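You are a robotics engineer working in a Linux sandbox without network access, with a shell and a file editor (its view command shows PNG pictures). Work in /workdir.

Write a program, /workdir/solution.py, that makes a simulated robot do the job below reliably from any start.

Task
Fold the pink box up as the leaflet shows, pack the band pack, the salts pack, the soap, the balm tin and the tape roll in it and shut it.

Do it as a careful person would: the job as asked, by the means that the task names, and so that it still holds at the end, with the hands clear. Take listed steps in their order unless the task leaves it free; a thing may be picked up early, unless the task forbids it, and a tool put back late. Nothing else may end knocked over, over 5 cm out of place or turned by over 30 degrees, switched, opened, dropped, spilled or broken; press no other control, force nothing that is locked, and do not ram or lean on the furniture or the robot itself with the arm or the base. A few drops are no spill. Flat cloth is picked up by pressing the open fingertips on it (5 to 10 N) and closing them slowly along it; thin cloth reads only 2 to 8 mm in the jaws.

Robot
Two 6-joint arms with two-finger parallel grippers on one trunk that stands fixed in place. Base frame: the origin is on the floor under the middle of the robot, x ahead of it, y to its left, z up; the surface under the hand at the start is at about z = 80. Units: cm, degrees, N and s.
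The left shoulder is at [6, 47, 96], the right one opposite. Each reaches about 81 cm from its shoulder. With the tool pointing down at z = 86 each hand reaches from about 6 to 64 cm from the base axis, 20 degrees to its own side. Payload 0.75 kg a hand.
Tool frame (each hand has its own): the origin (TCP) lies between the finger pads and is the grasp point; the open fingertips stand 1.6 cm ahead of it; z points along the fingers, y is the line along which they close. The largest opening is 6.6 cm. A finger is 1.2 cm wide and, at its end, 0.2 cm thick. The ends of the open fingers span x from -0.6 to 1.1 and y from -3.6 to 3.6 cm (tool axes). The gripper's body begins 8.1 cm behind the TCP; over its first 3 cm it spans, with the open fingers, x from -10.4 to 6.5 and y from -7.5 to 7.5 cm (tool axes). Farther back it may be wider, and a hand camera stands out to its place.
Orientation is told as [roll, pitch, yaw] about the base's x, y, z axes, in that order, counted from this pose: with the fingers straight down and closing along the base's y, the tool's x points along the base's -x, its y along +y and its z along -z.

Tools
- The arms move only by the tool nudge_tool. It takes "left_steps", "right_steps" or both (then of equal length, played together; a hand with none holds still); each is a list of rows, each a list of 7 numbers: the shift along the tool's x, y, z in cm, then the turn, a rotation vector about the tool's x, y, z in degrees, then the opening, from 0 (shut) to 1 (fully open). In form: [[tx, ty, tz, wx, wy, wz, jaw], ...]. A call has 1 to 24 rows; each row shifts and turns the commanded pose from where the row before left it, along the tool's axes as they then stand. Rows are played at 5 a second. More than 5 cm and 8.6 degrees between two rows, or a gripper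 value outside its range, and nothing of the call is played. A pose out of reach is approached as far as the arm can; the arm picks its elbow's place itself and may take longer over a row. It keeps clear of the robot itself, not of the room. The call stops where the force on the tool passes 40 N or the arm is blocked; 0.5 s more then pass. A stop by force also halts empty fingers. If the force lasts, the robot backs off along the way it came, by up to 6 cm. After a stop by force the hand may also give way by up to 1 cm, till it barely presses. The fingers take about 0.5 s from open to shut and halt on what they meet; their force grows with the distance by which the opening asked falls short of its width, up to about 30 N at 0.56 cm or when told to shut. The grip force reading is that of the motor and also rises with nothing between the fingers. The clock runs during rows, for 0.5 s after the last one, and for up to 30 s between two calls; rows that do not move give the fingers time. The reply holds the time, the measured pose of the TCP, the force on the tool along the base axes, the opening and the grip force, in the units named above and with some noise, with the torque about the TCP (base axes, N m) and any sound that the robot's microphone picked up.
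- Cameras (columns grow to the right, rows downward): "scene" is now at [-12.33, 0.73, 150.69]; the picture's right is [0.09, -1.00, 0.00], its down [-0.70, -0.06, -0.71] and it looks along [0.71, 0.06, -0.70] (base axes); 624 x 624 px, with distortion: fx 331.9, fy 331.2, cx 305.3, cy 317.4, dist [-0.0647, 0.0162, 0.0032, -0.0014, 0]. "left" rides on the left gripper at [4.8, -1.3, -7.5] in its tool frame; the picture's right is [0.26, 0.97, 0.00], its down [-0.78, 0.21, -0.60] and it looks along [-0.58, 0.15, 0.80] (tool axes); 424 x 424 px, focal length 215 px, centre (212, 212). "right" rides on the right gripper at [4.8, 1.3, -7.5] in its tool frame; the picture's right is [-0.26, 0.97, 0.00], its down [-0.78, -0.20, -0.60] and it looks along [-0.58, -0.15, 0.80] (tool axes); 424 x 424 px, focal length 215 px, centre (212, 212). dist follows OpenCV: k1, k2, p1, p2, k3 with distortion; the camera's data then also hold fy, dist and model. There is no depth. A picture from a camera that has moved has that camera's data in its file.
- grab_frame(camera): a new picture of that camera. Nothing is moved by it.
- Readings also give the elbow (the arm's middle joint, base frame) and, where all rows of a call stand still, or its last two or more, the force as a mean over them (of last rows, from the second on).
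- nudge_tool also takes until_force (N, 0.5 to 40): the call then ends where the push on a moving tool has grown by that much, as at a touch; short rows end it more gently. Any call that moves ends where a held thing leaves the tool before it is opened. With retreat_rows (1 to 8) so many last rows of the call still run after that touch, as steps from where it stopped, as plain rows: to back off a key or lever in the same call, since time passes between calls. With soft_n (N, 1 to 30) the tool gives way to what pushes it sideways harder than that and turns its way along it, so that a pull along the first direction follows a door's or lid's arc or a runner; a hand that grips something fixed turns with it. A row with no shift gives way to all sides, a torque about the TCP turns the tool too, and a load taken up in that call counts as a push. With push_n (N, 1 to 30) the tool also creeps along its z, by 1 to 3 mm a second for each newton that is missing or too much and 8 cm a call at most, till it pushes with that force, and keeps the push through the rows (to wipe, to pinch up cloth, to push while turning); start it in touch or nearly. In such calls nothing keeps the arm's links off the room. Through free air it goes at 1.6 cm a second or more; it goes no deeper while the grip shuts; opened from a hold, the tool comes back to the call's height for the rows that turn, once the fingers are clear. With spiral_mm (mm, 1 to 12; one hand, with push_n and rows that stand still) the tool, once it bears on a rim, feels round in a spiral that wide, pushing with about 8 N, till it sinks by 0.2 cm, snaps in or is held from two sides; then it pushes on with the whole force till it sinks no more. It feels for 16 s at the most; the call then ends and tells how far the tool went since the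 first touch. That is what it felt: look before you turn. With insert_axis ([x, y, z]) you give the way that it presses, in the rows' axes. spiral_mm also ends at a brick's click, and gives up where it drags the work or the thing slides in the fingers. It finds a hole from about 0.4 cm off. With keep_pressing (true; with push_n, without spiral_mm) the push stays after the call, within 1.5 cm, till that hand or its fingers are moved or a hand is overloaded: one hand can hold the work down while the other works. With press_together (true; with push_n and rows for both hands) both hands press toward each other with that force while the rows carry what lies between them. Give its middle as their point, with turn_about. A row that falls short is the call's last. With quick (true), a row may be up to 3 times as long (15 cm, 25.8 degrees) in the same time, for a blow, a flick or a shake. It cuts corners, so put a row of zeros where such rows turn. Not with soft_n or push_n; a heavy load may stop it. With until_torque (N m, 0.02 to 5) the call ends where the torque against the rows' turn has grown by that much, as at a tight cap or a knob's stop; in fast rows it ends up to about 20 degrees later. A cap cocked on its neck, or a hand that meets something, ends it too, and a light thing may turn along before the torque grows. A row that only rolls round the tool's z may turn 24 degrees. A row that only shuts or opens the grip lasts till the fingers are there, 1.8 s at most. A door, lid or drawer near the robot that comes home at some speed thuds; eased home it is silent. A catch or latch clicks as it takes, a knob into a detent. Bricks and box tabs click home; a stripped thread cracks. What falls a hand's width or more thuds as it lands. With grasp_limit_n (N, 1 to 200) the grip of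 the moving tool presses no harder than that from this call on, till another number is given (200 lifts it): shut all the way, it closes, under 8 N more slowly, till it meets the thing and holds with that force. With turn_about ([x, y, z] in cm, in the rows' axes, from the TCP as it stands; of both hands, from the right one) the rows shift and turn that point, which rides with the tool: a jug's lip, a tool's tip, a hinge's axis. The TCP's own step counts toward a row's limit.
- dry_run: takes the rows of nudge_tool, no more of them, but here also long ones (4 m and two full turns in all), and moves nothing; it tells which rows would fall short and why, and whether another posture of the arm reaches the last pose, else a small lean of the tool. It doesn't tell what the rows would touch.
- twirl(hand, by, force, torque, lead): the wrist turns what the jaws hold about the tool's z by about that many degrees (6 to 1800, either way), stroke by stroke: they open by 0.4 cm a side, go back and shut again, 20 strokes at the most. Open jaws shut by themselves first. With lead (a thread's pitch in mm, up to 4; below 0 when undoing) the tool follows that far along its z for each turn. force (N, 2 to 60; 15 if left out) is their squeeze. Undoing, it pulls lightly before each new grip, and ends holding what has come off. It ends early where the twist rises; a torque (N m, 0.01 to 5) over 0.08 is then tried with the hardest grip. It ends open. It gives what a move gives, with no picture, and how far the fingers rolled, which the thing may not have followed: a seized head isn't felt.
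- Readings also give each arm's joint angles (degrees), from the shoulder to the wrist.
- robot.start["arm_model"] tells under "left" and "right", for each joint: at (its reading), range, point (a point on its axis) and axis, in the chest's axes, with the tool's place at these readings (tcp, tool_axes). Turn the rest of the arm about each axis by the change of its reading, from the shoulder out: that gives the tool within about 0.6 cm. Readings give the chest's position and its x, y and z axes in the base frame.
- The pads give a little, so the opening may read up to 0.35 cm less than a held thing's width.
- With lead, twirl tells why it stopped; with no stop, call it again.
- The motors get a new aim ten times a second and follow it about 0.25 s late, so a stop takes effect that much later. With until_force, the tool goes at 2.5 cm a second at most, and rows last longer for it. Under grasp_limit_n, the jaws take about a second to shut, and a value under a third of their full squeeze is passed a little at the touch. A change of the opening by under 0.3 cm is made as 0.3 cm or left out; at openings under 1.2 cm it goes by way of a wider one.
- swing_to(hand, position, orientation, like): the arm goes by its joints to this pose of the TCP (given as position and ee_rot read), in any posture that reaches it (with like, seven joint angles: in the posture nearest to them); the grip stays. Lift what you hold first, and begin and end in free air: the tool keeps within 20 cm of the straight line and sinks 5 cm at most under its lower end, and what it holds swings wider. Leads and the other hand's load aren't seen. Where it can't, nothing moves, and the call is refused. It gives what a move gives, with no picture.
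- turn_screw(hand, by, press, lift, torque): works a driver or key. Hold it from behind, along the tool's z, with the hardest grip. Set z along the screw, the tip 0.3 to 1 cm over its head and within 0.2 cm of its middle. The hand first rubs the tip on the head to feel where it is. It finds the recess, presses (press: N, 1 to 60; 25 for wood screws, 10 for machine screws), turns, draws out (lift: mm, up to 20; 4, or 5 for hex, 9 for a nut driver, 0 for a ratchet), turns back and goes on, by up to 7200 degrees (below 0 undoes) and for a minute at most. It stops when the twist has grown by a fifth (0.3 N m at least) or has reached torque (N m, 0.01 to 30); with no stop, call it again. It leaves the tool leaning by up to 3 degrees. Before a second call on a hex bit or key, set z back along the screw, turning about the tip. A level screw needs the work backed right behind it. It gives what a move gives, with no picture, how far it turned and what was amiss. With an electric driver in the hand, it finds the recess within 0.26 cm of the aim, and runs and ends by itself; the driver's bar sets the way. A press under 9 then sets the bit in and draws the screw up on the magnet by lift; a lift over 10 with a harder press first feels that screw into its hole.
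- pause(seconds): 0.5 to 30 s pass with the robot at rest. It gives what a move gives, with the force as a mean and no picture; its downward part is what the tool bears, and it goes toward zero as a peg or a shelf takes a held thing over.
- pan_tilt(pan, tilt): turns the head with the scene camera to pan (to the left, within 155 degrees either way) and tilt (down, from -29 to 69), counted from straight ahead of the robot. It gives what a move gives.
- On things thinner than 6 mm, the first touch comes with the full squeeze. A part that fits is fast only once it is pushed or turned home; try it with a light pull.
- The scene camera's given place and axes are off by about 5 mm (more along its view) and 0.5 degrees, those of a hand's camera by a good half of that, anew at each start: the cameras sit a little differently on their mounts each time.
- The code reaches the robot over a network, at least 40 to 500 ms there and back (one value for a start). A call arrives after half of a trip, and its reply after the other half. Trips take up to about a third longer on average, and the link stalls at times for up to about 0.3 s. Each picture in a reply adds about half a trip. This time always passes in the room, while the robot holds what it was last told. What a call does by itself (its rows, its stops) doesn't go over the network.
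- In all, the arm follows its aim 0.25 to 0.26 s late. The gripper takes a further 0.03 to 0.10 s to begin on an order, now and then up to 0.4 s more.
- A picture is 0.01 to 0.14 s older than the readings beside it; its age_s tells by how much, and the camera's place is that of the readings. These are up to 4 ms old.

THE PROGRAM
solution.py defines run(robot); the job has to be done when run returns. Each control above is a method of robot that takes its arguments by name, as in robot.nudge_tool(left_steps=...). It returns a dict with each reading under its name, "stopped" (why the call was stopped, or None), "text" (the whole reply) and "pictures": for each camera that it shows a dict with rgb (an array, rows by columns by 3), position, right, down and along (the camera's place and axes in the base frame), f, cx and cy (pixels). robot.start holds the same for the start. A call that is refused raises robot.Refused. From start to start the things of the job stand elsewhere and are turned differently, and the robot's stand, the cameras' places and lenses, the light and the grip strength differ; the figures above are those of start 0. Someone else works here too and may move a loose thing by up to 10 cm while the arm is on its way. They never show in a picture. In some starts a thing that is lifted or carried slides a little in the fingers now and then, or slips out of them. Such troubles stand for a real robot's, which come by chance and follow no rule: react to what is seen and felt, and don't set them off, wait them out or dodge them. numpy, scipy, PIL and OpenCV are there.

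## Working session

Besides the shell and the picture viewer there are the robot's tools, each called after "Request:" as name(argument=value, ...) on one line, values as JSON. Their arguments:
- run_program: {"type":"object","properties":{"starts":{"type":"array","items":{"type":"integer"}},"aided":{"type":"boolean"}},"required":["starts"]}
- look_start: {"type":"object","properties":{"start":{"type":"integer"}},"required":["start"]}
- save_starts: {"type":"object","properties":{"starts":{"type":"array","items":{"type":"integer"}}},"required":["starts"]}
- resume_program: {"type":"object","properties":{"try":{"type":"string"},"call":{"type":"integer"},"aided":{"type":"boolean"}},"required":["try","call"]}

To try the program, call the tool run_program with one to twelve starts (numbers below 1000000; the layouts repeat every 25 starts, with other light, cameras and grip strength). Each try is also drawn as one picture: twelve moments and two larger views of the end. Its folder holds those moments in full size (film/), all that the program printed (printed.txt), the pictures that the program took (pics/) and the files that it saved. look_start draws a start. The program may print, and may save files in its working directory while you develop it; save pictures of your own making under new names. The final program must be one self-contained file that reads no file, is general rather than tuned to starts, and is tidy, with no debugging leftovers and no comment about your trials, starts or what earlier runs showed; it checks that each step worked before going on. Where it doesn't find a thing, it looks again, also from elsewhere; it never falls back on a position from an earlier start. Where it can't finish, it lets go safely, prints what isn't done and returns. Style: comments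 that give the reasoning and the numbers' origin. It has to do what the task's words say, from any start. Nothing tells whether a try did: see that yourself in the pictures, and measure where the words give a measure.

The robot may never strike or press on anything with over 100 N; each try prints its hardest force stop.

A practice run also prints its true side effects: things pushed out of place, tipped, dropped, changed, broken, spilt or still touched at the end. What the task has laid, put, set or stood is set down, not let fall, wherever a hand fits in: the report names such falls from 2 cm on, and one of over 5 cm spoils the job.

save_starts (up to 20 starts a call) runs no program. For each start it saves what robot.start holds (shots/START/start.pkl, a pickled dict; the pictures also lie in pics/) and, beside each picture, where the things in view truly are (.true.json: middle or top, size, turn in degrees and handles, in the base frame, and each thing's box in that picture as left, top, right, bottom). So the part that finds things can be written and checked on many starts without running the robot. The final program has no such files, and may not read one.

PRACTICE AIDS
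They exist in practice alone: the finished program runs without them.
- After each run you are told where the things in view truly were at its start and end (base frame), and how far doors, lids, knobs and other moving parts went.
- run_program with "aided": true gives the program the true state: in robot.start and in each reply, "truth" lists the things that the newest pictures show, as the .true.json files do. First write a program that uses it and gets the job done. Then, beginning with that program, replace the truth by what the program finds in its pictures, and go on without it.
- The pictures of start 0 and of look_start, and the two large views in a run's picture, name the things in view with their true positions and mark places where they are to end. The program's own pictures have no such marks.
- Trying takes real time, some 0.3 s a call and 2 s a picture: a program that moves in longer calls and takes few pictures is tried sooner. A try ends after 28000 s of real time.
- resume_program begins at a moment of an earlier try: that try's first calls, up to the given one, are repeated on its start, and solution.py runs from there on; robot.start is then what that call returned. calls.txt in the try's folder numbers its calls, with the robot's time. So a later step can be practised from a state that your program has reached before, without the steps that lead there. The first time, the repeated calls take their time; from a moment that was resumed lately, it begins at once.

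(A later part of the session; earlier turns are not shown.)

```bash
cd /workdir && cat src/50_job.py
```

```text
# ---------------------------------------------------------------- the job

PRESS = 12.0        # N on the fingertip that holds the card down
CLEAR = TABLE + 9   # fingertips this high pass over every wall but the upright lid
GENTLE = 8.0        # N on the goods: their cartons are light
CARRY = 6.5         # cm that a carried thing is lifted: the walls are 5 cm high
# On a flat panel the outer fingertip has to hover below the card's face, whose height makes 2.6
# degrees across the jaws. The hand's tilt is known to a degree only, so several dips are tried;
# with the deeper ones, where that tip may stick on the bench, it is set some cm nearer the edge.
DIPS = ((-2.7, 0.0), (-3.3, 0.2), (-2.9, 0.15), (-3.6, 0.2), (-2.2, 0.0))
PARKED = Pose([30, -35, 105], DOWN, OPEN)
# The creases as the rolled front wall holds them.
LOCKED = {"side-": 90, "side+": 90, "front ear-": 90, "front ear+": 90, "front": 90, "top": 85, "inner": 95}


class Job:
    def __init__(self, robot):
        self.robot = robot
        self.left, self.right = Arm(robot, "left"), Arm(robot, "right")
        self.box, self.head, self.handover, self.locked = None, None, None, False

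    # ------------------------------------------------------------ looking

    def view(self, arm=None):
        name = arm.name if arm else "scene"
        view = View(self.robot.grab_frame(camera=name)["pictures"][name], arm)
        # How far the camera may be off, in degrees and cm; a first sight of the box narrows it.
        off = (1.5 if arm.sights else 4.0, 0.3) if arm else (0.05, 0.05) if self.head else (0.4, 0.5)
        view.spread = np.repeat([math.radians(off[0]), off[1]], 3)
        if self.head and not arm:
            view.given = view.p, view.R = self.head
            view.pivot = view.p
        return view

    def look(self, arm, hinges=None):
        """Measure the box, and with it where the hand truly is. hinges is as for survey."""
        hinges = hinges or {}
        if arm.adrift:
            arm.find_command()
        for attempt in range(4):
            # One picture hardly tells a shift of the hand from a turn, so the shift must not build up.
            arm.offset = arm.stand + 0.6 * (arm.offset - arm.stand)
            scene, close = self.view(), self.view(arm)
            box = survey(scene, close, self.box, hinges)
            lenient = 0.06 * attempt
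            good = scene.found > (0.68 - lenient) * scene.shown and close.found > max(14, (0.52 - lenient) * close.shown)
            self.looked(arm, scene, close, box, hinges, good)
            if good:
                self.box, self.head = box, (scene.p, scene.R)
                arm.sight(close.pivot, rot(close.correction()[0]) @ arm.pose().R)
            arm.goal = arm.pose().but(gap=arm.goal.gap)
            if good:
                return
            arm.move(arm.goal.but(3 * Z), rest=3)       # more of the box shows from higher up
        raise Trouble("the box does not look as it should")

    def find_box(self):
        for arm in (self.left, self.right):
            arm.mount = find_mount(View(self.robot.start["pictures"][arm.name], arm))
        self.right.travel(PARKED, 100)
        self.box = find_blank(self.view(), Box(45, 25, 0), range(-180, 180, 3))
        self.look(self.left)

    # ------------------------------------------------------------ folding

    def across(self, name, side=1, lean=0.0, beyond=0.0):
        """The section through the middle of a crease, or of a line so far beyond it."""
        panel = PANELS[name]
        R, t = self.box.frames()[panel.parent]
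        middle = panel.pivot + beyond * panel.out
        if name.startswith("wing"):
            middle[1] = 22.2        # the wing's edge is straight only from 18.3 to 26.1
        return Section(R @ middle + t, R @ panel.out, side, lean)

    def grasp_for(self, name, tilts):
        """Side and lean with which the arm gets through the tilts at its ease."""
        def merit(grasp):
            section = self.across(name, *grasp)
            ease = self.left.ease([section.pinning(1.5, t, 6.0, 0) for t in tilts])
            return min(ease, 8) - abs(grasp[1]) / 5 + ease / 100
        return max(((side, lean) for side in (1, -1) for lean in (0, 14, -14, 24, -24)), key=merit)

    def at_stake(self, name):
        """The creases that work on this one may bend, with the angles that they may be at."""
        angle, sides = self.box.angle, ("side-", "side+")
        hinges = {name: (-45, 112) if "ear" in name else (max(0.0, angle[name] - 35), 112)}
        if name in sides and angle[name] > 25 > angle["front ear" + name[-1]]:
            # A side that is bent right over presses its ears backward.
            hinges.update({ear + name[-1]: (-45, 0) for ear in ("front ear", "back ear")})
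        elif "ear" in name and not self.locked:
            hinges = {"side" + name[-1]: (50, 100), **hinges}
        elif name == "front":
            # The wall pushes on the ears, and they on the sides.
            hinges = {**dict.fromkeys(sides, (55, 100)), **hinges}
        return hinges

    def check_still_at(self, station):
        if np.linalg.norm(self.box.p - station.p) > 3.5 or abs(self.box.yaw - station.yaw) > 12:
            raise Trouble("the box has crept away")

    def stroke(self, section, length, start, end, inset, hold, knack):
        """One pinch of a panel between its edge and the card inside its crease.

        knack holds what the strokes before it have taught: how many have slipped off the
        flat panel, how much harder than usual to press, and how hard to pinch (N).
        """
        arm = self.left
        # Pictures don't tell a few degrees from none; taking the panel for flat does no harm.
        flat = start < 13
        start, (tilt, inward) = (0.0, DIPS[knack["slips"] % len(DIPS)]) if flat else (start, (1.0, 0.0))
        # Joint friction adds to the push as the arm stretches, and takes from it as it draws in.
        drawing = section.out @ unit((section.origin - arm.chain.shoulder) * vec(1, 1, 0))
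        steady = 13 + 2 * drawing + min(0.0, knack["harder"]) / 2
        firm = 19.5 + 4 * drawing + knack["harder"] if flat else steady + 2
        inset = min(inset, OPEN - 0.55 - length * cos(start) - CARD / 2 * sin(start), 1.5 if flat else OPEN)
        steps = stroke_path(length, inset, start, end, tilt, 44 if flat else 53)
        section.origin -= section.out * inward
        # The outer finger comes down well outside the panel, and then moves in.
        wide = min(1.2, max(0.0, inset - 0.6)) if start > 35 else 2.0
        arm.move(section.pose(wide - inset, 6.5, tilt, OPEN), section.pose(wide - inset, 1.6, tilt, OPEN),
                 section.pose(-inset, 1.1, tilt, OPEN))
        arm.settle(0.12 if start < 20 else 0.25, 2, free=start < 20)
        done = arm.move(*ramp(arm.goal, section.pinning(inset, tilt, OPEN, PRESS), 3))
        # The touch tells the card's height better than the camera: 3 mm make some 15 N.
        higher = np.clip(arm.pose().tip[2] - arm.goal.tip[2], -0.4, 0.4) * Z
        section.origin += higher
        arm.goal = arm.goal.but(higher)
        spare = slid = 0.0
        if done and not steps[0][3]:
            # The jaws close till the outer finger has the edge, and tell where it lies.
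            before, pinned, squeeze = arm.pose(), arm.goal.but(press=steady + 4), OPEN - steps[0][2] + 1.4
            done = arm.move(pinned, pinned.but(squeeze=squeeze), rest=4, grasp_limit_n=12)
            for _ in range(2):
                if done and flat and arm.width > steps[0][2] + 0.25:
                    tilt += 0.7     # the outer fingertip has stuck on the bench, short of the edge
                    done = arm.move(section.pinning(inset, tilt, OPEN, pinned.press, squeeze), rest=3)
            now = arm.pose()
            slid = (now.tip - before.tip) @ section.out + (before.gap - now.gap) / 2
            spare = now.gap - steps[0][2]
            self.trace("pinch tilt %.1f slid %.2f spare %.2f dz %.2f" % (tilt, slid, spare, section.origin[2] - TABLE))
            section.origin += section.out * ((now.tip - section.origin) @ section.out - now.gap / 2 + inset)
            if done:
                arm.goal = section.pinning(inset, tilt, now.gap, pinned.press, 1.0)
            if flat and spare < -1.2:
                # The outer fingertip went over the card.
                knack["slips"] += 1
                steps = []
            elif start > 20 and spare < -1.0:
                # The edge slides on the finger already, and the panel has risen.
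                start = math.degrees(math.acos(cos(start) + (spare + 0.3) / length))
                steps, spare = stroke_path(length, inset, start, end, tilt, 53, True), 0.0
        if done and steps:
            # While the edge is locked on the finger the jaws keep their force; once it slides,
            # they have to close in step with the arm.
            path = [section.pinning(inset, t, gap + (0 if sliding else spare), np.interp(t, (22, 40), (firm, steady)),
                                    0.1 if sliding else 0.7 if angle - t > 28 else 1.2)
                    for angle, t, gap, sliding in steps]
            # A fresh crease is at its stiffest just before it yields, at about 15 degrees.
            rows = [pose for a, b, step in zip(path, path[1:], steps) for pose in ramp(a, b, 1 + (step[0] < 25))]
            if flat and knack["pinch"] < 11:
                done, rows = arm.move(*rows[:3], speed=6.5, grasp_limit_n=11), rows[3:]
            pinch = min(knack["pinch"], 11 if flat else 8) if start < 25 else 11
            done = done and arm.move(*rows, speed=6.5, grasp_limit_n=pinch)
            if done and hold:
                arm.wait(hold)
            self.trace("stroke %.0f>%.0f press %.0f/%.0f" % (start, steps[-1][0], firm, steady))
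            # The panel is eased back to rest while the blank is still held, or it would jump.
            lost = done and arm.width < path[-1].gap - 1.0
            reached = np.argmin([np.linalg.norm(pose.tip - arm.goal.tip) for pose in path])
            back = [section.pinning(inset, t, min(OPEN, gap + 0.4), 4) for angle, t, gap, _ in steps[reached::-1]
                    if angle > spring_back(steps[reached][0]) - 7 and not lost]
            slack = arm.goal.but(press=4)
            arm.move(slack, *(ramp(slack, back[1], 3) + back[2:] if len(back) > 1 else []), speed=7)
            if lost and flat:
                knack.update(slips=knack["slips"] + 1, harder=min(3, knack["harder"] + 1), pinch=knack["pinch"] + 0.5)
        knack["harder"] -= 3 * (not done and knack["harder"] > -8)
        # Jaws that open while tilted would drive the lower finger into the bench: lift first.
        lifted = arm.goal.but(0.8 * Z, gap=arm.width, press=0.0, squeeze=0.0)
        arm.move(*ramp(arm.goal.but(gap=arm.width, squeeze=0.0), lifted, 2),
                 lifted.but(1.5 * Z, gap=min(OPEN, arm.width + 1.5)), section.pose(-inset, 7.5, 0, OPEN))

    def fold(self, name, least, end, hold=3.0):
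        """Fold a panel till it stays at least so far up, bending it to end for that.

        The card keeps about 0.55 of a fold, and 0.6 of one that is held for some seconds.
        """
        arm = self.left
        crease, hinges, beyond = name, [name], 0.0
        length = PANELS[name].length
        inset = length + 0.2
        if name == "inner":         # the two creases of the wall's top act as one between them
            crease, hinges, beyond, length, inset = "top", ["top", "inner"], 0.33, 5.1, 4.0
        elif name == "front":       # the bent top of the wall serves as its edge
            length, inset = 5.1, 2.0
        elif name.startswith("wing"):       # farther in, the outer fingertip may slip over the edge
            inset = length - 0.35
        grasp, station = self.grasp_for(crease, range(-3, 58, 10)), self.box
        # Close to the flap, too few edges show to aim by.
        lookout = (-8, 15) if name == "flap" else (-2, 7.5)
        knack, near_misses = dict(slips=0, harder=1.0, pinch=11.0), 0
        if name == "inner":
            # The crease that yields first takes the whole bend. It has to be the one next to
            # the front wall, and a hard pinch would buckle the other.
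            knack["pinch"] = 6.5
        for attempt in range(16):
            if name == "flap" or attempt == 0:
                arm.travel(self.across(crease, *grasp, beyond).pose(*lookout, 0, OPEN), CLEAR)
            self.look(arm, self.at_stake(crease))
            angle = max(0.0, sum(self.box.angle[h] for h in hinges))
            # More strokes add next to nothing once two have gone the whole way.
            if angle >= least or angle >= least - 4 and near_misses >= 1:
                return
            near_misses += angle >= least - 6
            self.check_still_at(station)
            self.stroke(self.across(crease, *grasp, beyond), length, angle, end, inset,
                        hold if angle > 22 else 0, knack)
        raise Trouble("the %s panel would not fold" % name)

    def fold_ear(self, name, least):
        """One fingertip pins the floor in the corner and the other swings the ear round it."""
        arm = self.left
        sx, sy = (1 if name[-1] == "+" else -1), (1 if name.startswith("back") else -1)

        def path():
            along, inward = self.box.R @ vec(0, -sy, 0), self.box.R @ vec(-sx, 0, 0)
            # The pinning finger also backs the side wall: were that to lean in, the ear
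            # would dig into the floor. The finger widens by 2.3 cm toward the camera,
            # which faces the robot, so at the far wall it stands closer and leans.
            side = 1 if np.cross(-along, Z) @ (self.box.R @ X) < 0 else -1
            a, b, lean = (3.4, 1.2, 7.0 * sy) if sx > 0 else (3.4, 1.7, 0.0)
            swing = ((55, 6.5), (32, 6.5), (10, 6.5), (-10, 6.1), (-28, 5.3), (-44, 4.2),
                     (-56, 3.0), (-62, 1.7), (-64, 0.4))
            if self.box.angle[name] > 62:
                # To go farther, the ear has to pass the pin, and ends at the finger's back.
                a, b, lean = 3.6, 5.8, 0.0
                swing = ((16, 6.5), (24, 5.1), (38, 3.9), (56, 3.1), (74, 2.8), (84, 2.7))
            pin = self.box.at(sx * HALF_X, sy * EAR_Y) + a * along + b * inward
            return [Section(pin, -cos(t) * along - sin(t) * inward, side, lean).pinning(0, 3, gap, 14)
                    for t, gap in swing]

        station = self.box
        for _ in range(5):
            arm.travel(path()[0].but(7 * Z, press=0), TABLE + 7)
            self.look(arm, self.at_stake(name))
            self.check_still_at(station)
            if self.box.angle[name] >= least:
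                return
            poses = path()
            arm.move(poses[0].but(6 * Z, press=0), poses[0].but(0.8 * Z, press=0))
            done = arm.move(*ramp(arm.goal, poses[0], 2), *poses[1:], speed=6, rest=10, grasp_limit_n=9)
            self.trace("ear")
            if done:
                arm.move(*[p.but(press=4) for p in poses[-2:-5:-1]])
            arm.move(arm.goal.but(0.6 * Z, press=0), arm.goal.but(7 * Z, press=0))
            arm.grip(OPEN)
        raise Trouble("the %s would not fold" % name)

    def roll_front(self):
        """Raise the front wall and roll its inner wall over the ears.

        The wall springs back, so the right hand holds it up, with the inner wall half
        over, till the left hand has come from pinning the floor and squeezes it home.
        """
        left, right = self.left, self.right

        def vee(wall, gap, up, off, press=0.0):
            """The lower fingertip is on the wall's outer face, so far up it."""
            lower = vec(0, CARD / 2) + up * heading(wall) + (CARD / 2 + off) * heading(wall - 90)
            return self.at_front(-8.5, side).pose(*(lower - gap * heading(tilt)), tilt, gap, press)

        side = -1
        for tilt in (-42, -46, -50, -54):       # a flatter hand reaches farther
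            if right.ease([vee(45, OPEN, 3.8, 0), vee(90, 2, 3.8, 0)]) > 4:
                break
        pin = Pose(self.box.at(4, 4, CARD), self.box.R @ DOWN, 3.0, PRESS + 3)
        left.travel(pin.but(8 * Z, press=0), CLEAR)
        self.look(left, self.at_stake("front"))
        pin.tip = self.box.at(4, 4, CARD)
        left.move(pin.but(0.8 * Z, press=0))
        left.move(*ramp(left.goal, pin, 3))
        # Behind its bent top, the wall looks some degrees flatter than it is.
        wall = min(self.box.angle["front"] + 4, 60)
        if not right.sights:
            # The first sight is taken from where the whole box shows.
            facing = self.box.R @ turn(Z, 70) @ turn(Y, -15) @ DOWN
            right.travel(right.in_reach(Pose(self.box.at(-7, -16, 11), facing, OPEN), 2), TABLE + 11)
            self.look(right)
        right.travel(vee(wall, OPEN, 9.5, 2.6), TABLE + 8)
        self.look(right)
        right.move(vee(wall, 3.3, 6.5, 0.7))
        right.settle(0.2, 3)
        # The upper fingertip keeps the inner wall just above the ears: on them, it would drag them along.
        push = [vee(a, np.interp(a, (70, 90), (3.3, 2.9)), np.interp(a, (45, 80), (4.2, 3.7)), -0.3 * (a > 85))
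                for a in np.linspace(wall, 90, 6)]
        done = right.move(vee(wall, 3.3, 4.2, 0.5), *push, speed=4, rest=2)
        self.trace("wall up", right)
        if not done or right.width > right.goal.gap + 0.7:
            raise Trouble("the front wall would not come up")
        for up in (3.0, 2.3):
            right.move(vee(90, 2.8, up, -0.3, 3), speed=2, rest=2)
        self.trace("half over", right)
        self.roll_inner()

    def roll_inner(self):
        """Swing the inner wall down between the jaws, with the outer finger at the wall's top."""
        left, right = self.left, self.right

        def cage(touch, tilt, slack=0.0, press=0.0, squeeze=0.0):
            gap = (vec(CARD / 2, WALL + CARD / 2) - touch) @ heading(tilt) + slack
            return self.at_front(8.5).pose(*touch, tilt, gap, press, squeeze)

        def on_face(inner, reach):
            return front_profile(90, inner, reach)[2]

        pin, left.clicks, right.clicks = left.goal, 0, 0
        left.move(*ramp(pin, pin.but(0.8 * Z, press=0), 2), pin.but(8.5 * Z, press=0))
        wide = cage(on_face(200, 3.3), 4, 1.2)
        left.move(wide.but(3.5 * Z))
        left.settle(0.15)
        straddles = left.move(wide, speed=6, grasp_limit_n=200)
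        self.trace("straddled")
        # From 247 degrees on the tabs scrape over the floor and have to lift the wall's top.
        # That takes a push at the very edge, slanting upward, and some seconds.
        if straddles:
            left.move(cage(on_face(214, 3.4), 6, 0.5), cage(on_face(230, 3.5), 9), cage(on_face(243, 3.6), 12),
                      cage(vec(-2.8, 0.4), 14, press=3), speed=2, rest=2)
        self.trace("240")
        if left.pose().tip[2] > TABLE + 2.3:
            raise Trouble("the inner wall would not come down")
        right.move(right.goal.but(self.box.R @ -Y * 0.5, press=0, gap=4.0))
        right.move(right.goal.but(-8 * right.goal.R[:, 2]))
        for tilt in (14, 22, -10):
            pose = cage(vec(-0.8, 0.5), tilt, squeeze=0.7)
            left.move(pose.but(gap=max(pose.gap, 0.9)), rest=4)
            for _ in range(4):
                self.trace("squeezed %d" % tilt)
                if left.width > left.goal.gap + 0.1:
                    left.wait(2.5)
            if left.width < left.goal.gap + 0.1:
                break
        left.move(cage(vec(-0.8, 0.9), 0, squeeze=0.9), speed=3, rest=8)
        self.trace("upright")
        left.move(left.goal.but(gap=3.5, squeeze=0), rest=2)
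        left.move(left.goal.but(7 * Z))
        left.grip(OPEN)
        right.travel(PARKED, 100)
        self.box.angle.update(LOCKED)
        if not self.click_tabs():
            self.look(left, {"front": (30, 95), "inner": (0, 100)})
            raise Trouble("the front wall did not lock")
        self.box.angle.update(LOCKED)
        self.locked = True

    def at_front(self, x, side=1):
        return Section(self.box.at(x, FRONT_Y), self.box.R @ -Y, side)

    def click_tabs(self):
        """Press the double wall's top down, which drives the tabs through their slots."""
        arm = self.left
        for attempt in range(3):
            if attempt:
                # The tabs stand on the floor beside the slots: squeeze the wall's foot again.
                foot = self.at_front(6 if attempt == 2 else -6).pose(-0.8, 1.0, 0, 1.0)
                wide = foot.but(self.box.R @ Y * 0.8, gap=5.5)
                arm.travel(wide, TABLE + 8)
                arm.move(foot.but(squeeze=1.0), foot.but(-0.4 * Z, squeeze=1.0), speed=2, rest=8, grasp_limit_n=200)
                self.trace("tab")
                arm.move(foot.but(gap=4.0), rest=2)
                arm.move(arm.goal.but(7 * Z), arm.goal.but(7 * Z, gap=OPEN))

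            def on_top(z, press=0.0):
                return Pose(self.box.at(0, FRONT_Y + 0.4, WALL + CARD + z), self.box.R @ turn(Z, 90) @ DOWN, OPEN, press)

            arm.travel(on_top(4), TABLE + 8)
            self.look(arm, {"front": (30, 95)})
            if self.box.angle["front"] < 80:
                return False
            arm.move(on_top(0.7))
            arm.settle(0.15, 2)
            arm.move(*ramp(arm.goal, on_top(0, PRESS), 4), rest=10)
            self.trace("top pressed")
            arm.move(*ramp(arm.goal, on_top(0.7), 2), on_top(4))
            if self.left.clicks + self.right.clicks:
                return True
        return False

    def drag(self, x, y, yaw):
        """Slide the blank, with both fingertips pressed on its floor."""
        arm = self.left
        arm.travel(Pose(self.box.at(0, 0, 7), self.box.R @ DOWN, OPEN), TABLE + 7)
        self.look(arm)
        start = Pose(self.box.at(0, 0, CARD), self.box.R @ DOWN, OPEN, 8)
        arm.move(start.but(0.8 * Z, press=0))
        arm.move(*ramp(arm.goal, start, 2), start.but(tip=vec(x, y, TABLE + CARD), R=turn(Z, yaw) @ DOWN), speed=5)
        self.trace("dragged")
        arm.move(arm.goal.but(7 * Z, press=0))
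        self.box = self.box.moved(x, y, yaw)
        self.look(arm)

    def place(self, x, y, yaw):
        """Move the box by its near side wall."""
        arm = self.left
        goal = Box(x, y, yaw)

        def holding(box, side):
            return Section(box.at(-HALF_X, 0), box.R @ -X, side).pose(0, 2.8, 0, 0)

        side = max((1, -1), key=lambda s: arm.ease([holding(b, s) for b in (self.box, goal)]))
        arm.travel(holding(self.box, side).but(5 * Z, gap=OPEN), CLEAR)
        self.look(arm, {} if self.locked else {"side-": (50, 105)})
        start, end = holding(self.box, side), holding(goal, side)
        lean = self.box.R @ -X * 3.8 * cos(self.box.angle["side-"])
        arm.move(start.but(lean + 3.5 * Z, gap=5), start.but(lean, gap=5))
        arm.move(start, speed=4, rest=4, grasp_limit_n=14)
        # Lifted a little, the box rubs on the bench with its own weight only.
        arm.move(start.but(0.6 * Z), end.but(0.6 * Z), end, speed=6)
        arm.settle(0.3, 1, free=False)
        lean = goal.R @ -X * 3.8 * cos(self.box.angle["side-"])
        arm.move(end.but(lean, gap=5), speed=4)
        arm.move(end.but(lean + 5 * Z, gap=5), end.but(5 * Z, gap=OPEN))
        self.box.p, self.box.R = goal.p, goal.R
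        self.look(arm, {} if self.locked else {"side-": (50, 105)})

    def straighten(self, name):
        """Push a side wall upright, with the floor pinned: its crease's friction keeps it there."""
        if self.box.angle[name] > 86:
            return
        arm = self.left
        side = self.grasp_for(name, [3])[0]
        arm.travel(self.across(name, side).pose(-2.8, 8, 0, OPEN), CLEAR)
        self.look(arm, self.at_stake(name))
        section = self.across(name, side)
        arm.move(section.pose(-2.8, 1.1, 4, OPEN))
        arm.move(*ramp(arm.goal, section.pinning(2.8, 4, OPEN, 9), 2), section.pinning(2.8, 4, 2.6, 9), speed=3,
                 rest=5, grasp_limit_n=6)
        self.trace("straight")
        arm.move(section.pinning(2.8, 4, 5.0, 4), section.pose(-2.8, 1.1, 4, OPEN), section.pose(-2.8, 8, 0, OPEN))
        self.look(arm, self.at_stake(name))
```

```bash
cd /workdir && cat src/00_head.py src/10_arm.py src/20_model.py src/40_moves.py src/45_look.py
```

```text
import math
import re

import cv2
import numpy as np
from scipy.spatial.transform import Rotation

TABLE = 80.0            # height of the bench top, cm
OPEN = 6.6              # largest opening of the jaws, cm
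TIP = np.array([0.3, 0.0, 1.6])         # midway between the fingertips, in tool axes
DOWN = np.diag([-1.0, 1.0, -1.0])       # tool axes at orientation [0, 0, 0]
X, Y, Z = np.eye(3)


class Trouble(Exception):
    """A step did not work and cannot be put right."""


# ---------------------------------------------------------------- geometry

def rot(v):
    """Rotation matrix of a rotation vector in radians."""
    a = math.sqrt(v[0] * v[0] + v[1] * v[1] + v[2] * v[2])
    if a < 1e-12:
        return np.eye(3)
    x, y, z = v[0] / a, v[1] / a, v[2] / a
    c, s = math.cos(a), math.sin(a)
    k = 1 - c
    return np.array([[c + x * x * k, x * y * k - z * s, x * z * k + y * s],
                     [x * y * k + z * s, c + y * y * k, y * z * k - x * s],
                     [x * z * k - y * s, y * z * k + x * s, c + z * z * k]])


def turn(axis, degrees):
    return rot(unit(axis) * math.radians(degrees))


def rotvec(R):
    return Rotation.from_matrix(R).as_rotvec()


def unit(v):
    v = np.asarray(v, float)
    return v / np.linalg.norm(v)


def orthonormal(R):
    u, _, vt = np.linalg.svd(R)
    return u @ vt


def wrap(degrees, period=360.0):
    return (degrees + period / 2) % period - period / 2


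def vec(*values):
    return np.array(values, float)


# ---------------------------------------------------------------- the arms

HAND = 21.7                     # cm from the wrist to the fingertips
MOVING = [0, 1, 3, 4, 5, 6]     # the third of the seven listed joints is rigid
STIFFNESS = 100 * vec(140, 280, 240, 30, 50, 20)     # N cm a radian, from pressing on the bench


class Chain:
    """Kinematics of one arm, from robot.start["arm_model"]."""

    def __init__(self, model, chest):
        self.at = np.radians(np.array(model["at"])[MOVING])
        self.range = np.radians(np.array(model["range"])[MOVING])
        self.point = np.array(model["point"])[MOVING] + chest
        self.axis = np.array([unit(model["axis"][j]) for j in MOVING])
        self.tcp = np.array(model["tcp"]) + chest
        self.R = orthonormal(np.array(model["tool_axes"]).T)
        self.shoulder, elbow, wrist = self.point[[1, 2, 4]]
        self.length = np.linalg.norm(elbow - self.shoulder) + np.linalg.norm(wrist - elbow)
        self.wrist = (wrist - self.tcp) @ self.R        # in tool axes

    def forward(self, q):
        """TCP, tool axes, joint axes and joint places at the joint angles q."""
        R, t = np.eye(3), np.zeros(3)
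        axes, points = [], []
        for a, p, d in zip(self.axis, self.point, q - self.at):
            axes.append(R @ a)
            points.append(R @ p + t)
            step = rot(a * d)
            R, t = R @ step, R @ (p - step @ p) + t
        return R @ self.tcp + t, R @ self.R, np.array(axes), np.array(points)

    def inverse(self, p, R, q):
        """Joint angles near q for a pose, and by how much they miss it (cm)."""
        q = q.copy()
        for _ in range(40):
            p1, R1, axes, points = self.forward(q)
            # A turn counts with the 20 cm from the wrist to the TCP.
            miss = np.r_[p - p1, 20 * rotvec(R @ R1.T)]
            if np.abs(miss).max() < 2e-3:
                break
            J = np.vstack([np.cross(axes, p1 - points).T, 20 * axes.T])
            d = np.linalg.solve(J.T @ J + 0.3 * np.eye(6), J.T @ miss)
            q = np.clip(q + d * min(1, 0.4 / (np.abs(d).max() + 1e-12)), *self.range.T)
        return q, float(np.linalg.norm(miss))


class Pose:
    """The place of the point midway between the fingertips, the tool's axes, the opening (cm).

    press (N) is the push down on the bench; squeeze (cm) is how far the opening that is
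    asked for falls short of the true one.
    """

    def __init__(self, tip, R, gap, press=0.0, squeeze=0.0):
        self.tip, self.R, self.gap = np.array(tip, float), R, gap
        self.press, self.squeeze = press, squeeze

    def but(self, shift=0.0, **changes):
        other = Pose(**dict(vars(self), **changes))
        other.tip += shift
        return other

    def toward(self, other, f):
        blend = {k: (1 - f) * v + f * getattr(other, k) for k, v in vars(self).items()}
        return Pose(**dict(blend, R=rot(f * rotvec(other.R @ self.R.T)) @ self.R))


class Arm:
    """One arm, driven in true coordinates.

    Two things stand between a command and the fingertips. Each joint trails its
    command by a dead band, which is learnt from the readings and added ahead of time.
    And each joint's reading is off by a steady angle, which the hand camera measures.
    """

    def __init__(self, robot, name):
        self.robot, self.name = robot, name
        start = robot.start
        # The arm as the robot reckons it, and as it truly is.
        self.chain, self.body = (Chain(start["arm_model"][name], np.array(start["chest position"])) for _ in "12")
        self.clicks = 0
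        self.take(start)
        self.command = self.chain.forward(self.q)[:2]
        self.q_command = self.q.copy()
        self.learnt = np.zeros((2, 6))
        self.adrift = True              # the robot's own command is not known exactly
        self.sights, self.stand = [], np.zeros(3)
        self.twist, self.offset = np.eye(3), np.zeros(3)    # the last sight, beyond what the joints explain
        self.mount = np.zeros(3)        # the camera's true place less its given one, tool axes
        self.goal = self.pose()

    def take(self, reply):
        self.reply = reply
        self.clicks += " ".join(re.findall(r"heard: (.*)", reply["text"])).count("click")
        self.read_p = np.array(reply[self.name + "_position"], float)
        self.read_R = Rotation.from_euler(
            "xyz", reply[self.name + "_ee_rot"], degrees=True).as_matrix() @ DOWN
        self.width = reply[self.name + "_grip_width"]
        rough = np.radians(np.array(reply[self.name + "_joint angles"])[MOVING])
        self.q = self.chain.inverse(self.read_p, self.read_R, rough)[0]

    def pose(self, q=None):
        """Where the hand truly is, or would be at the readings q."""
        p, R = self.body.forward(self.q if q is None else q)[:2]
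        return Pose(p + self.offset + self.twist @ R @ TIP, self.twist @ R, self.width)

    def sight(self, p, R):
        """Take in where the TCP has been seen, and fit the joints' errors to all sights so far.

        A sight is good to about 0.3 cm and 0.4 degrees. Sights err alike, so that many
        count as ten. The last three unknowns are a shift of the whole arm.
        """
        p1, R1, axes, points = self.body.forward(self.q)
        J = np.block([[np.cross(axes, p1 - points).T, np.eye(3)], [axes.T, np.zeros((3, 3))]])
        miss = np.r_[p - p1, rotvec(R @ R1.T)] + J[:, :6] @ (self.chain.at - self.body.at)
        self.sights.append(np.c_[J, miss] / np.repeat([0.3, math.radians(0.4)], 3)[:, None])
        rows = np.vstack(self.sights) * min(1, 10 / len(self.sights)) ** 0.5
        usual = np.r_[np.radians([0.8, 0.3, 0.4, 2.5, 1.3, 3.0]), 0.5, 0.5, 0.5]
        errors = np.linalg.solve(rows[:, :9].T @ rows[:, :9] + np.diag(usual ** -2), rows[:, :9].T @ rows[:, 9])
        self.body.at, self.stand = self.chain.at - errors[:6], errors[6:]
        p1, R1 = self.body.forward(self.q)[:2]
        self.twist, self.offset = R @ R1.T, p - p1

    def solve(self, pose, q):
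        return self.body.inverse(pose.tip - pose.R @ TIP - self.offset, self.twist.T @ pose.R, q)

    def load(self, pose, q):
        """Lead of the command over each joint that makes the pose's push."""
        tcp, R, axes, points = self.chain.forward(q)
        return -pose.press * np.cross(axes, tcp + R @ TIP - points)[:, 2] / STIFFNESS

    def band(self, q):
        """Lead of the command over each joint as it moves down (row 0) or up (row 1).

        Measured in slow steps. The shoulder's friction grows with the arm's reach.
        """
        wrist = self.chain.forward(q)[3][4]
        reach = np.linalg.norm((wrist - self.chain.shoulder)[:2])
        lift = max(0.5, 1.15 + 0.06 * (reach - 38))
        return self.learnt + np.radians([[-0.2, -lift, -0.55, -0.25, -0.3, -0.3],
                                         [0.25, 1.15, 0.45, 0.35, 0.35, 0.3]])

    def plan(self, poses, speed):
        """Rows that lead through the poses; a row takes 0.2 s and speed is in cm/s."""
        path, last = [], self.goal
        for pose in poses:
            # A turn moves the wrist, 20 cm behind the tips, about 0.35 cm a degree.
            angle = math.degrees(np.linalg.norm(rotvec(pose.R @ last.R.T)))
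            way = np.linalg.norm(pose.tip - last.tip)
            n = max(1, math.ceil(max(way, 0.2 * angle) / (0.2 * speed) - 0.01),
                    math.ceil(angle / 6.5), math.ceil(way / 3))
            path += [last.toward(pose, (i + 1) / n) for i in range(n)]
            last = pose
        rows, states = [], []
        # An arm that presses is bent out of the pose, and must not try to get back to it.
        q = self.solve(self.goal, self.q)[0] if self.goal.press else self.q
        p0, R0 = self.command
        lead = self.q_command - q - self.load(self.goal, q)
        rising, turned = self.goal.press > 0 > lead[1], q[1]
        for pose in path:
            q1, miss = self.solve(self.in_reach(pose, 0.15), q)
            if miss > 0.5:
                raise Trouble("a pose is out of the %s arm's reach" % self.name)
            band = self.band(q1)
            moves = np.abs(q1 - q) > math.radians(0.05)
            lead = np.where(moves, np.where(q1 > q, band[1], band[0]), np.clip(lead, *band))
            if not -math.radians(0.25) < q1[1] - turned < math.radians(0.05):
                rising, turned = q1[1] < turned, q1[1]
            if pose.press > 0:
                # A shoulder at rest would swallow the push, and a rising one, given its
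                # whole lead, would lift the fingertip off: both err toward pressing harder.
                lead[1] = band[0, 1] * max(0.25, 1 - pose.press / 13) if rising else band[1, 1]
            q_command = q1 + lead + self.load(pose, q1)
            q = np.where(moves, q1, q)
            p1, R1 = self.chain.forward(q_command)[:2]
            spin = rotvec(R0.T @ R1)
            n = max(math.ceil(np.linalg.norm(p1 - p0) / 4.9),
                    math.ceil(math.degrees(np.linalg.norm(spin)) / 8.5), 1)
            for i in range(n):
                Ri = R0 @ rot(spin * i / n)
                rows.append([float(v) for v in (*(Ri.T @ (p1 - p0) / n), *np.degrees(spin / n),
                                                min(1.0, max(0.0, (pose.gap - pose.squeeze) / OPEN)))])
                states.append((q_command, pose))
            p0, R0 = p1, R1
        return rows, states

    def posture(self, pose):
        """Joint angles for a pose, with the elbow up and the wrist bent down."""
        q = np.radians([30.0, 25, 95, 0, 55, 30])
        wrist = pose.tip - HAND * pose.R[:, 2]
        pointing = rotvec(Rotation.align_vectors(pose.R[:, 2], -Z)[0].as_matrix())
        for f in (0.0, 0.35, 0.7, 1.0):
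            R = rot(f * pointing) @ DOWN
            q = self.solve(Pose(wrist + HAND * R[:, 2], R, 0), q)[0]
        _, R, axes, _ = self.body.forward(q)
        q[5] = math.radians(wrap(math.degrees(q[5] + rotvec(self.twist.T @ pose.R @ R.T) @ axes[5])))
        return self.solve(pose, q)

    def ease(self, poses, elbow=22):
        """Degrees left to the nearest awkward posture along a path; below 0 it is no good.

        Awkward are a joint's stop, an elbow near straight (it then reads 11) and a wrist
        near straight, where the forearm and the hand would have to spin against each other.
        """
        q, miss = self.posture(poses[0])
        least = math.inf
        for pose in poses:
            q, miss = self.solve(pose, q)
            if miss > 0.1:
                return -90 - miss
            a, (low, high) = np.degrees(q), np.degrees(self.chain.range.T)
            least = min(least, (a - low).min() - 6, (high - a).min() - 6, a[2] - elbow, abs(a[4]) - 14)
        return least

    def in_reach(self, pose, margin):
        """The pose, drawn toward the shoulder by up to 4 cm if the arm is too short for it."""
        wrist = (pose.tip - pose.R @ TIP - self.offset + self.twist.T @ pose.R @ self.chain.wrist
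                 - self.chain.shoulder)
        out = np.linalg.norm(wrist[:2])
        short = out - math.sqrt((self.chain.length - margin) ** 2 - wrist[2] ** 2)
        return pose.but(-np.clip(short, 0, 4) / out * wrist * vec(1, 1, 0))

    def travel(self, pose, over, speed=22.0, carrying=False):
        """Go to a pose through free air, with the fingertips at the height over or higher."""
        start = self.goal.but(press=0.0, squeeze=0.0)
        up, down = (self.in_reach(p.but(Z * (over - p.tip[2])), 0.6) if over > p.tip[2] + 0.2 else p
                    for p in (start, pose))
        path = [] if up is start else [up]
        self.learnt = 0.8 * self.learnt         # part of what was learnt holds in one posture only
        if self.adrift and self.move(up, speed=speed, carrying=carrying):
            self.find_command()
            path = []
        q0, (q1, miss) = self.solve(up, self.q)[0], self.posture(down)
        if miss > 0.1:
            raise Trouble("a pose is out of the %s arm's reach" % self.name)
        # The joints are blended, so that the hand rolls the way its stops allow.
        n = 1 + int(np.abs(q1 - q0).max() / math.radians(20))
        for f in np.arange(1, n) / n:
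            path.append(self.in_reach(up.toward(down, f).but(R=self.pose(q0 + f * (q1 - q0)).R), 0.6))
        path += [down] if down is pose else [down, pose]
        if not self.move(*path, speed=speed, carrying=carrying):
            raise Trouble("the %s arm was stopped on its way" % self.name)

    def find_command(self):
        """After a stop, the robot's command lies somewhere within the dead bands.

        Each joint is turned to and fro, which lifts the hand by about 2 cm. What it
        trails by both ways, beyond its band, is the error of the command as reckoned here.
        """
        goal, errors = self.goal, []
        there = vec(1.2, -3.5, 2.2, 1.6, 1.8, 1.6)
        lifted = self.pose(self.solve(goal, self.q)[0] + np.radians(there))
        self.adrift, self.learnt = False, self.learnt - self.learnt.mean(0)
        for pose, way in ((goal.but(tip=lifted.tip, R=lifted.R), there), (goal, -there)):
            if not self.move(pose, speed=8):
                return
            band = self.band(self.q)
            errors.append(self.q_command - self.q - np.where(way > 0, band[1], band[0]))
        self.q_command = self.q_command - np.mean(errors, axis=0)
        self.command = self.chain.forward(self.q_command)[:2]

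    def move(self, *poses, speed=12.0, rest=0, carrying=False, **options):
        """Go through the poses; rest adds so many rows that stand still.

        Returns whether it got through. The robot also stops when a grip goes slack,
        which matters only while it is carrying something.
        """
        rows, states = self.plan(poses, speed)
        rows += [[0.0] * 6 + rows[-1][6:]] * rest
        states += states[-1:] * rest
        for i in range(0, len(rows), 24):
            self.take(self.robot.nudge_tool(**{self.name + "_steps": rows[i:i + 24]}, **options))
            self.q_command, self.goal = states[min(i + 24, len(rows)) - 1]
            self.command = self.chain.forward(self.q_command)[:2]
            stopped = self.reply["stopped"]
            if stopped or "out of reach" in self.reply["text"]:
                # The robot has dropped its command and holds where it is.
                self.q_command, self.adrift = self.q.copy(), True
                self.command = self.chain.forward(self.q)[:2]
                self.goal = self.pose().but(gap=self.goal.gap)
                slack = re.search(r"row (\d+).*left the tool", stopped or "")
                if carrying or not slack:
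                    return False
                left_over = [pose for _, pose in states[i + int(slack.group(1)) - 1:]]
                return self.move(*left_over, speed=speed, **options)
        return True

    def settle(self, within=0.08, tries=4, free=True):
        """Close in on the goal, and learn the dead bands on the way.

        A hand that may not be free would take a touch for friction, so it learns nothing for good.
        """
        known = self.learnt.copy()
        for _ in range(tries):
            now = self.pose()
            angle = np.linalg.norm(rotvec(self.goal.R @ now.R.T))
            if np.linalg.norm(now.tip - self.goal.tip) + 3 * angle < within + 0.02:
                break
            before = self.q
            wanted = self.solve(self.goal, before)[0] - before
            self.move(self.goal)
            band, lead = self.band(self.q), self.q_command - self.q
            for j in np.flatnonzero(np.abs(wanted) > math.radians(0.05)):
                side = int(wanted[j] > 0)
                self.learnt[side, j] += 0.7 * np.clip(lead[j] - band[side, j], -0.01, 0.01)
        if not free:
            self.learnt = known

    def wait(self, seconds):
        self.take(self.robot.pause(seconds=seconds))

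    def grip(self, gap, **options):
        return self.move(self.goal.but(gap=gap), **options)


# ---------------------------------------------------------------- the blank

# The blank in its own frame, in cm, measured on pictures of it: the origin is under the
# middle of the floor, y points to the lid and x along the front wall. Panels that come
# in pairs end in "-" or "+" after the sign of their x.
CARD = 0.3
HALF_X, FRONT_Y, BACK_Y = 11.15, -8.17, 8.15        # the creases round the floor
WALL = 4.9
EAR_Y, TOP_Y, INNER_Y, INNER_END = 7.83, -13.07, -13.73, -18.5
LID_Y, LID_X, FLAP_Y, FLAP_END, WING_END = 13.06, 10.78, 28.35, 32.4, 14.9


class Panel:
    """A stiff panel. Its outline starts with the two ends of its crease."""

    def __init__(self, parent, outline, joined=(), marks=()):
        self.parent, self.outline = parent, np.array(outline, float)
        a, b = self.outline[:2]
        along = unit(b - a)
        out = vec(-along[1], along[0])
        if out @ (self.outline.mean(0) - a) < 0:
            out = -out
        self.pivot = vec(*(a + b) / 2, CARD / 2)
        self.out = vec(*out, 0)
        self.axis = np.cross(self.out, Z)       # a positive angle lifts the panel
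        self.length = ((self.outline - a) @ out).max()
        self.hull = cv2.convexHull(self.outline.astype(np.float32))[:, 0].astype(float)
        # Cut edges, each as two ends and the direction away from the card.
        self.cuts = []
        for i, a in enumerate(self.outline):
            b = self.outline[(i + 1) % len(self.outline)]
            n = unit(vec(b[1] - a[1], a[0] - b[0]))
            if n @ (a - self.outline.mean(0)) < 0:
                n = -n
            if i > 0 and i not in joined:
                self.cuts.append((a, b, n))
        self.cuts += [tuple(np.array(v, float) for v in mark) for mark in marks]


def make_panels():
    def across(x0, y0, x1, y1):
        return [(-x0, y0), (x0, y0), (x1, y1), (-x1, y1)]

    slots = [mark for s in (-1, 1) for mark in (
        ((4.25 * s, -7.37), (7.85 * s, -7.37), (0, -1)),
        ((4.25 * s, -7.82), (7.85 * s, -7.82), (0, 1)))]
    panels = {
        "floor": Panel(None, across(HALF_X, FRONT_Y, HALF_X, BACK_Y), range(4), slots),
        "front": Panel("floor", across(11.28, FRONT_Y, 11.28, TOP_Y), [2]),
        "top": Panel("front", across(10.8, TOP_Y, 10.78, INNER_Y), [2]),
        "inner": Panel("top", across(10.78, INNER_Y, 10.55, INNER_END), [2], [
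            ((x0, y), (x1, y), (0, -1)) for x0, x1, y in (
                (-10.5, -7.9, INNER_END), (-7.5, -4.6, -18.8), (-4.2, 4.2, INNER_END),
                (4.6, 7.5, -18.8), (7.9, 10.5, INNER_END))]),
        "back": Panel("floor", across(11.25, BACK_Y, 11.25, LID_Y), [2]),
        "lid": Panel("back", across(LID_X, LID_Y, LID_X, FLAP_Y), range(4)),
        "flap": Panel("lid", across(10.35, FLAP_Y, 9.2, FLAP_END))}
    for s, tag in ((-1, "-"), (1, "+")):
        def mirrored(*points):
            return [(s * x, y) for x, y in points]
        panels["side" + tag] = Panel("floor", mirrored(
            (HALF_X, -EAR_Y), (HALF_X, EAR_Y), (16.07, EAR_Y), (16.07, -EAR_Y)), [1, 3])
        panels["front ear" + tag] = Panel("side" + tag, mirrored(
            (11.42, -EAR_Y), (15.95, -EAR_Y), (15.9, -11.9), (14.9, -13.85), (11.42, -13.85)))
        panels["back ear" + tag] = Panel("side" + tag, mirrored(
            (11.5, EAR_Y), (15.95, EAR_Y), (15.9, 11.5), (14.95, 13.4), (11.5, 13.4)))
        panels["wing" + tag] = Panel("lid", mirrored(
            (LID_X, 13.55), (LID_X, 27.6), (WING_END, 26.1), (WING_END, 18.3), (13.9, 16.0),
            (12.6, 14.45)))
    return panels


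PANELS = make_panels()
HINGES = [name for name in PANELS if name != "floor"]


class Box:
    """Where the blank lies and how far each crease is folded (degrees)."""

    def __init__(self, x, y, yaw):
        self.p, self.R = vec(x, y, TABLE), turn(Z, yaw)
        self.angle = dict.fromkeys(HINGES, 0.0)

    def copy(self, **angles):
        other = Box(0, 0, 0)
        other.p, other.R, other.angle = self.p.copy(), self.R.copy(), dict(self.angle, **angles)
        return other

    def moved(self, x, y, yaw):
        other = Box(x, y, yaw)
        other.angle = dict(self.angle)
        return other

    @property
    def yaw(self):
        return math.degrees(math.atan2(self.R[1, 0], self.R[0, 0]))

    def at(self, x, y, z=0.0):
        return self.p + self.R @ vec(x, y, z)

    def frames(self):
        """For each panel the turn and shift that take its flat points to the base frame."""
        frames = {"floor": (self.R, self.p)}
        for name in HINGES:
            panel = PANELS[name]
            R, t = frames[panel.parent]
            fold = turn(panel.axis, self.angle[name])
            frames[name] = (R @ fold, R @ (panel.pivot - fold @ panel.pivot) + t)
        return frames


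# ---------------------------------------------------------------- ways to fold a crease

LID_GRASP = -3.0     # both hands work the lid at this x, which the right one can still reach


def sin(degrees):
    return math.sin(math.radians(degrees))


def cos(degrees):
    return math.cos(math.radians(degrees))


def heading(degrees):
    return vec(cos(degrees), sin(degrees))


def bearing(v):
    return math.degrees(math.atan2(v[1], v[0]))


def ramp(a, b, rows):
    """From one pose to another in so many rows."""
    return [a.toward(b, (i + 1) / rows) for i in range(rows)]


class Section:
    """Hand poses in an upright plane: u runs from the origin along out, v up from the bench.

    The fingers close in that plane. side (+1 or -1) says on which side of it the hand's
    camera is, and lean tips the hand out of it, about the line between the fingertips.
    """

    def __init__(self, origin, out, side=1, lean=0.0):
        self.origin, self.out = vec(*origin[:2], TABLE), unit(out * vec(1, 1, 0))
        self.axis = np.cross(self.out, Z)
        x = side * self.axis
        self.R = turn(self.out, lean) @ np.array([x, np.cross(-Z, x), -Z]).T

    def pose(self, u, v, tilt, gap, press=0.0, squeeze=0.0):
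        """The inner fingertip is at (u, v); a positive tilt lifts the outer one."""
        T = turn(self.axis, tilt)
        tip = self.origin + u * self.out + v * Z + gap / 2 * (T @ self.out)
        return Pose(tip, T @ self.R, gap, press, squeeze)

    def pinning(self, inset, tilt, gap, press, squeeze=0.0):
        """The inner fingertip bears on the card at inset from the crease."""
        return self.pose(-inset, tip_height(tilt), tilt, gap, press, squeeze)


def tip_height(tilt):
    """Of a fingertip's inner corner on the card: tips are 0.2 cm thick, and touch 0.1 cm early."""
    return CARD + 0.1 + 0.2 * sin(max(tilt, 0))


def stroke_path(length, inset, start, end, tilt, steepest, sliding=False):
    """Fold angle, tilt and opening of the hand, step by step, from start to end.

    The inner fingertip holds the card down and the outer finger has the panel's edge.
    While the panel is within 45 degrees of the closing line, the pad's friction (about
    0.85) locks the edge on the finger, and only tilting the hand carries it up. After
    that the edge slides, and closing the jaws does the rest. Past the steepest tilt
    the gripper's body would near the bench, so a flat panel takes several strokes.
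    """
    def edge(angle):
        return vec(inset, CARD / 2 - tip_height(tilt)) + length * heading(angle)

    depth = edge(start) @ heading(tilt + 90)        # of the edge, up the finger
    steps = []
    for angle in np.append(np.arange(start, end - 3, 7.0), end):
        e = edge(angle)
        if not sliding:
            tilt = bearing(e) - math.degrees(math.asin(depth / np.linalg.norm(e)))
            sliding = angle - tilt > 45
            if tilt > steepest:
                break
        if sliding:
            # The edge stays a centimetre up the finger: a push low on the panel would shove the box.
            tilt = max(tilt, min(bearing(e) - 14, angle - 46, 45.0))
        if angle - tilt <= 90:
            gap = e @ heading(tilt) + CARD / 2 * sin(angle - tilt)
        elif e @ heading(tilt) > 0.1:
            # The fingertip has taken over from the finger's face and pushes on the panel.
            gap = (e @ heading(angle - 90) + CARD / 2) / sin(angle - tilt)
        else:
            break                                   # the edge has met the inner finger
        steps.append((angle, tilt, gap, sliding))
    return steps


def spring_back(angle):
    """Where a crease comes to rest after being bent so far; it keeps more if held."""
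    return max(0.0, 0.55 * (angle - 13))


def front_profile(wall, inner, reach):
    """Points of the front wall's outer face in its section: (u, v) of the wall's top, of
    the inner wall's top, and of the inner wall at reach from its top.

    wall and inner are the directions of the two walls; the strip between them halves the turn.
    """
    top = vec(0, CARD / 2) + WALL * heading(wall)
    strip = (wall + inner) / 2
    knee = top + (TOP_Y - INNER_Y) * heading(strip)
    return [point + CARD / 2 * heading(normal - 90) for point, normal in (
        (top, wall), (knee, strip), (knee + reach * heading(inner), inner))]


class LidPoses:
    """Hand poses at the lid, given the angles of the back wall, the lid and the tuck flap."""

    def __init__(self, box):
        self.section = Section(box.at(LID_GRASP, BACK_Y), box.R @ Y, -1)

    @staticmethod
    def corner(back, lid):
        """The crease between the lid and its flap."""
        return vec(0, CARD / 2) + WALL * heading(back) + (FLAP_Y - LID_Y) * heading(back + lid)

    def holding(self, back, lid, flap, gap=0.0, up=2.0):
        """The jaws have the flap by its faces, with their tips so far from its crease."""
        tilt = back + lid + flap - 90
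        inner = self.corner(back, lid) + up * heading(tilt + 90) - gap / 2 * heading(tilt)
        return self.section.pose(*inner, tilt, gap)

    def pushing(self, back, lid, tilt, gap=OPEN, inset=3.35, off=0.0, press=0.0):
        """The outer fingertip is on the lid's outer face, at inset from the flap's crease."""
        outer = (self.corner(back, lid) - inset * heading(back + lid)
                 + (CARD / 2 + off) * heading(back + lid - 90))
        return self.section.pose(*(outer - gap * heading(tilt)), tilt, gap, press)

    def tucking(self, lid, flap, on_lid, on_flap):
        """The fingertips pinch the lid and the flap, each so far from the crease between them."""
        chord = (-on_lid * heading(90 + lid) + CARD / 2 * heading(lid)
                 - on_flap * heading(90 + lid + flap) - CARD / 2 * heading(lid + flap))
        return self.pushing(90, lid, bearing(chord), np.linalg.norm(chord), on_lid)


def survey(scene, close, box, hinges):
    """Bring the model up to date from a scene picture and a hand's.

    hinges gives the creases that may have gone far, each with its least and greatest angle.
    """
    def scan_all(views, step):
        for i, (hinge, (low, high)) in enumerate(hinges.items()):
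            angles = [np.clip(new.angle[hinge], low, high), *np.arange(low, high + 1, step)]
            if hinge == "back" and "lid" in hinges:
                # Little shows of the back wall: it is told by where it brings the lid.
                pairs = [new.copy(back=b, lid=l) for b in angles[::2] for l in np.arange(*hinges["lid"], 3.0)]
                only = moved_by(["back"]) & ~moved_by(["flap"])
                new.angle = max(pairs, key=lambda pair: likeness(views, pair, only)).angle
                continue
            new.angle[hinge] = scan(views, new, hinge, angles, list(hinges)[i + 1:])

    still = ~moved_by(hinges)
    spread, scene.spread = scene.spread, scene.spread / 100
    new = fit([scene], box, slide=2, spin=4, reach=(10, 6, 3, 2, 2), only=still)
    if new.quality < 0.7:
        other = fit([scene], find_blank(scene, box, box.yaw + np.arange(-45, 46, 3)), slide=2, spin=4,
                    reach=(5, 3, 2, 2), only=still)
        new = max(new, other, key=lambda b: b.quality)
    scene.spread, views = spread, [scene, close]
    new = fit(views, new, reach=(20, 12, 7, 4), only=still)
    for _ in range(2):
        scan_all(views, 2.5)
        loose = {h: 5.0 if h in hinges else 1.5 for h in HINGES if h in hinges or abs(new.angle[h]) > 5}
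        new = fit(views, new, loose, reach=(9, 5, 3, 2.5))
    return new
```

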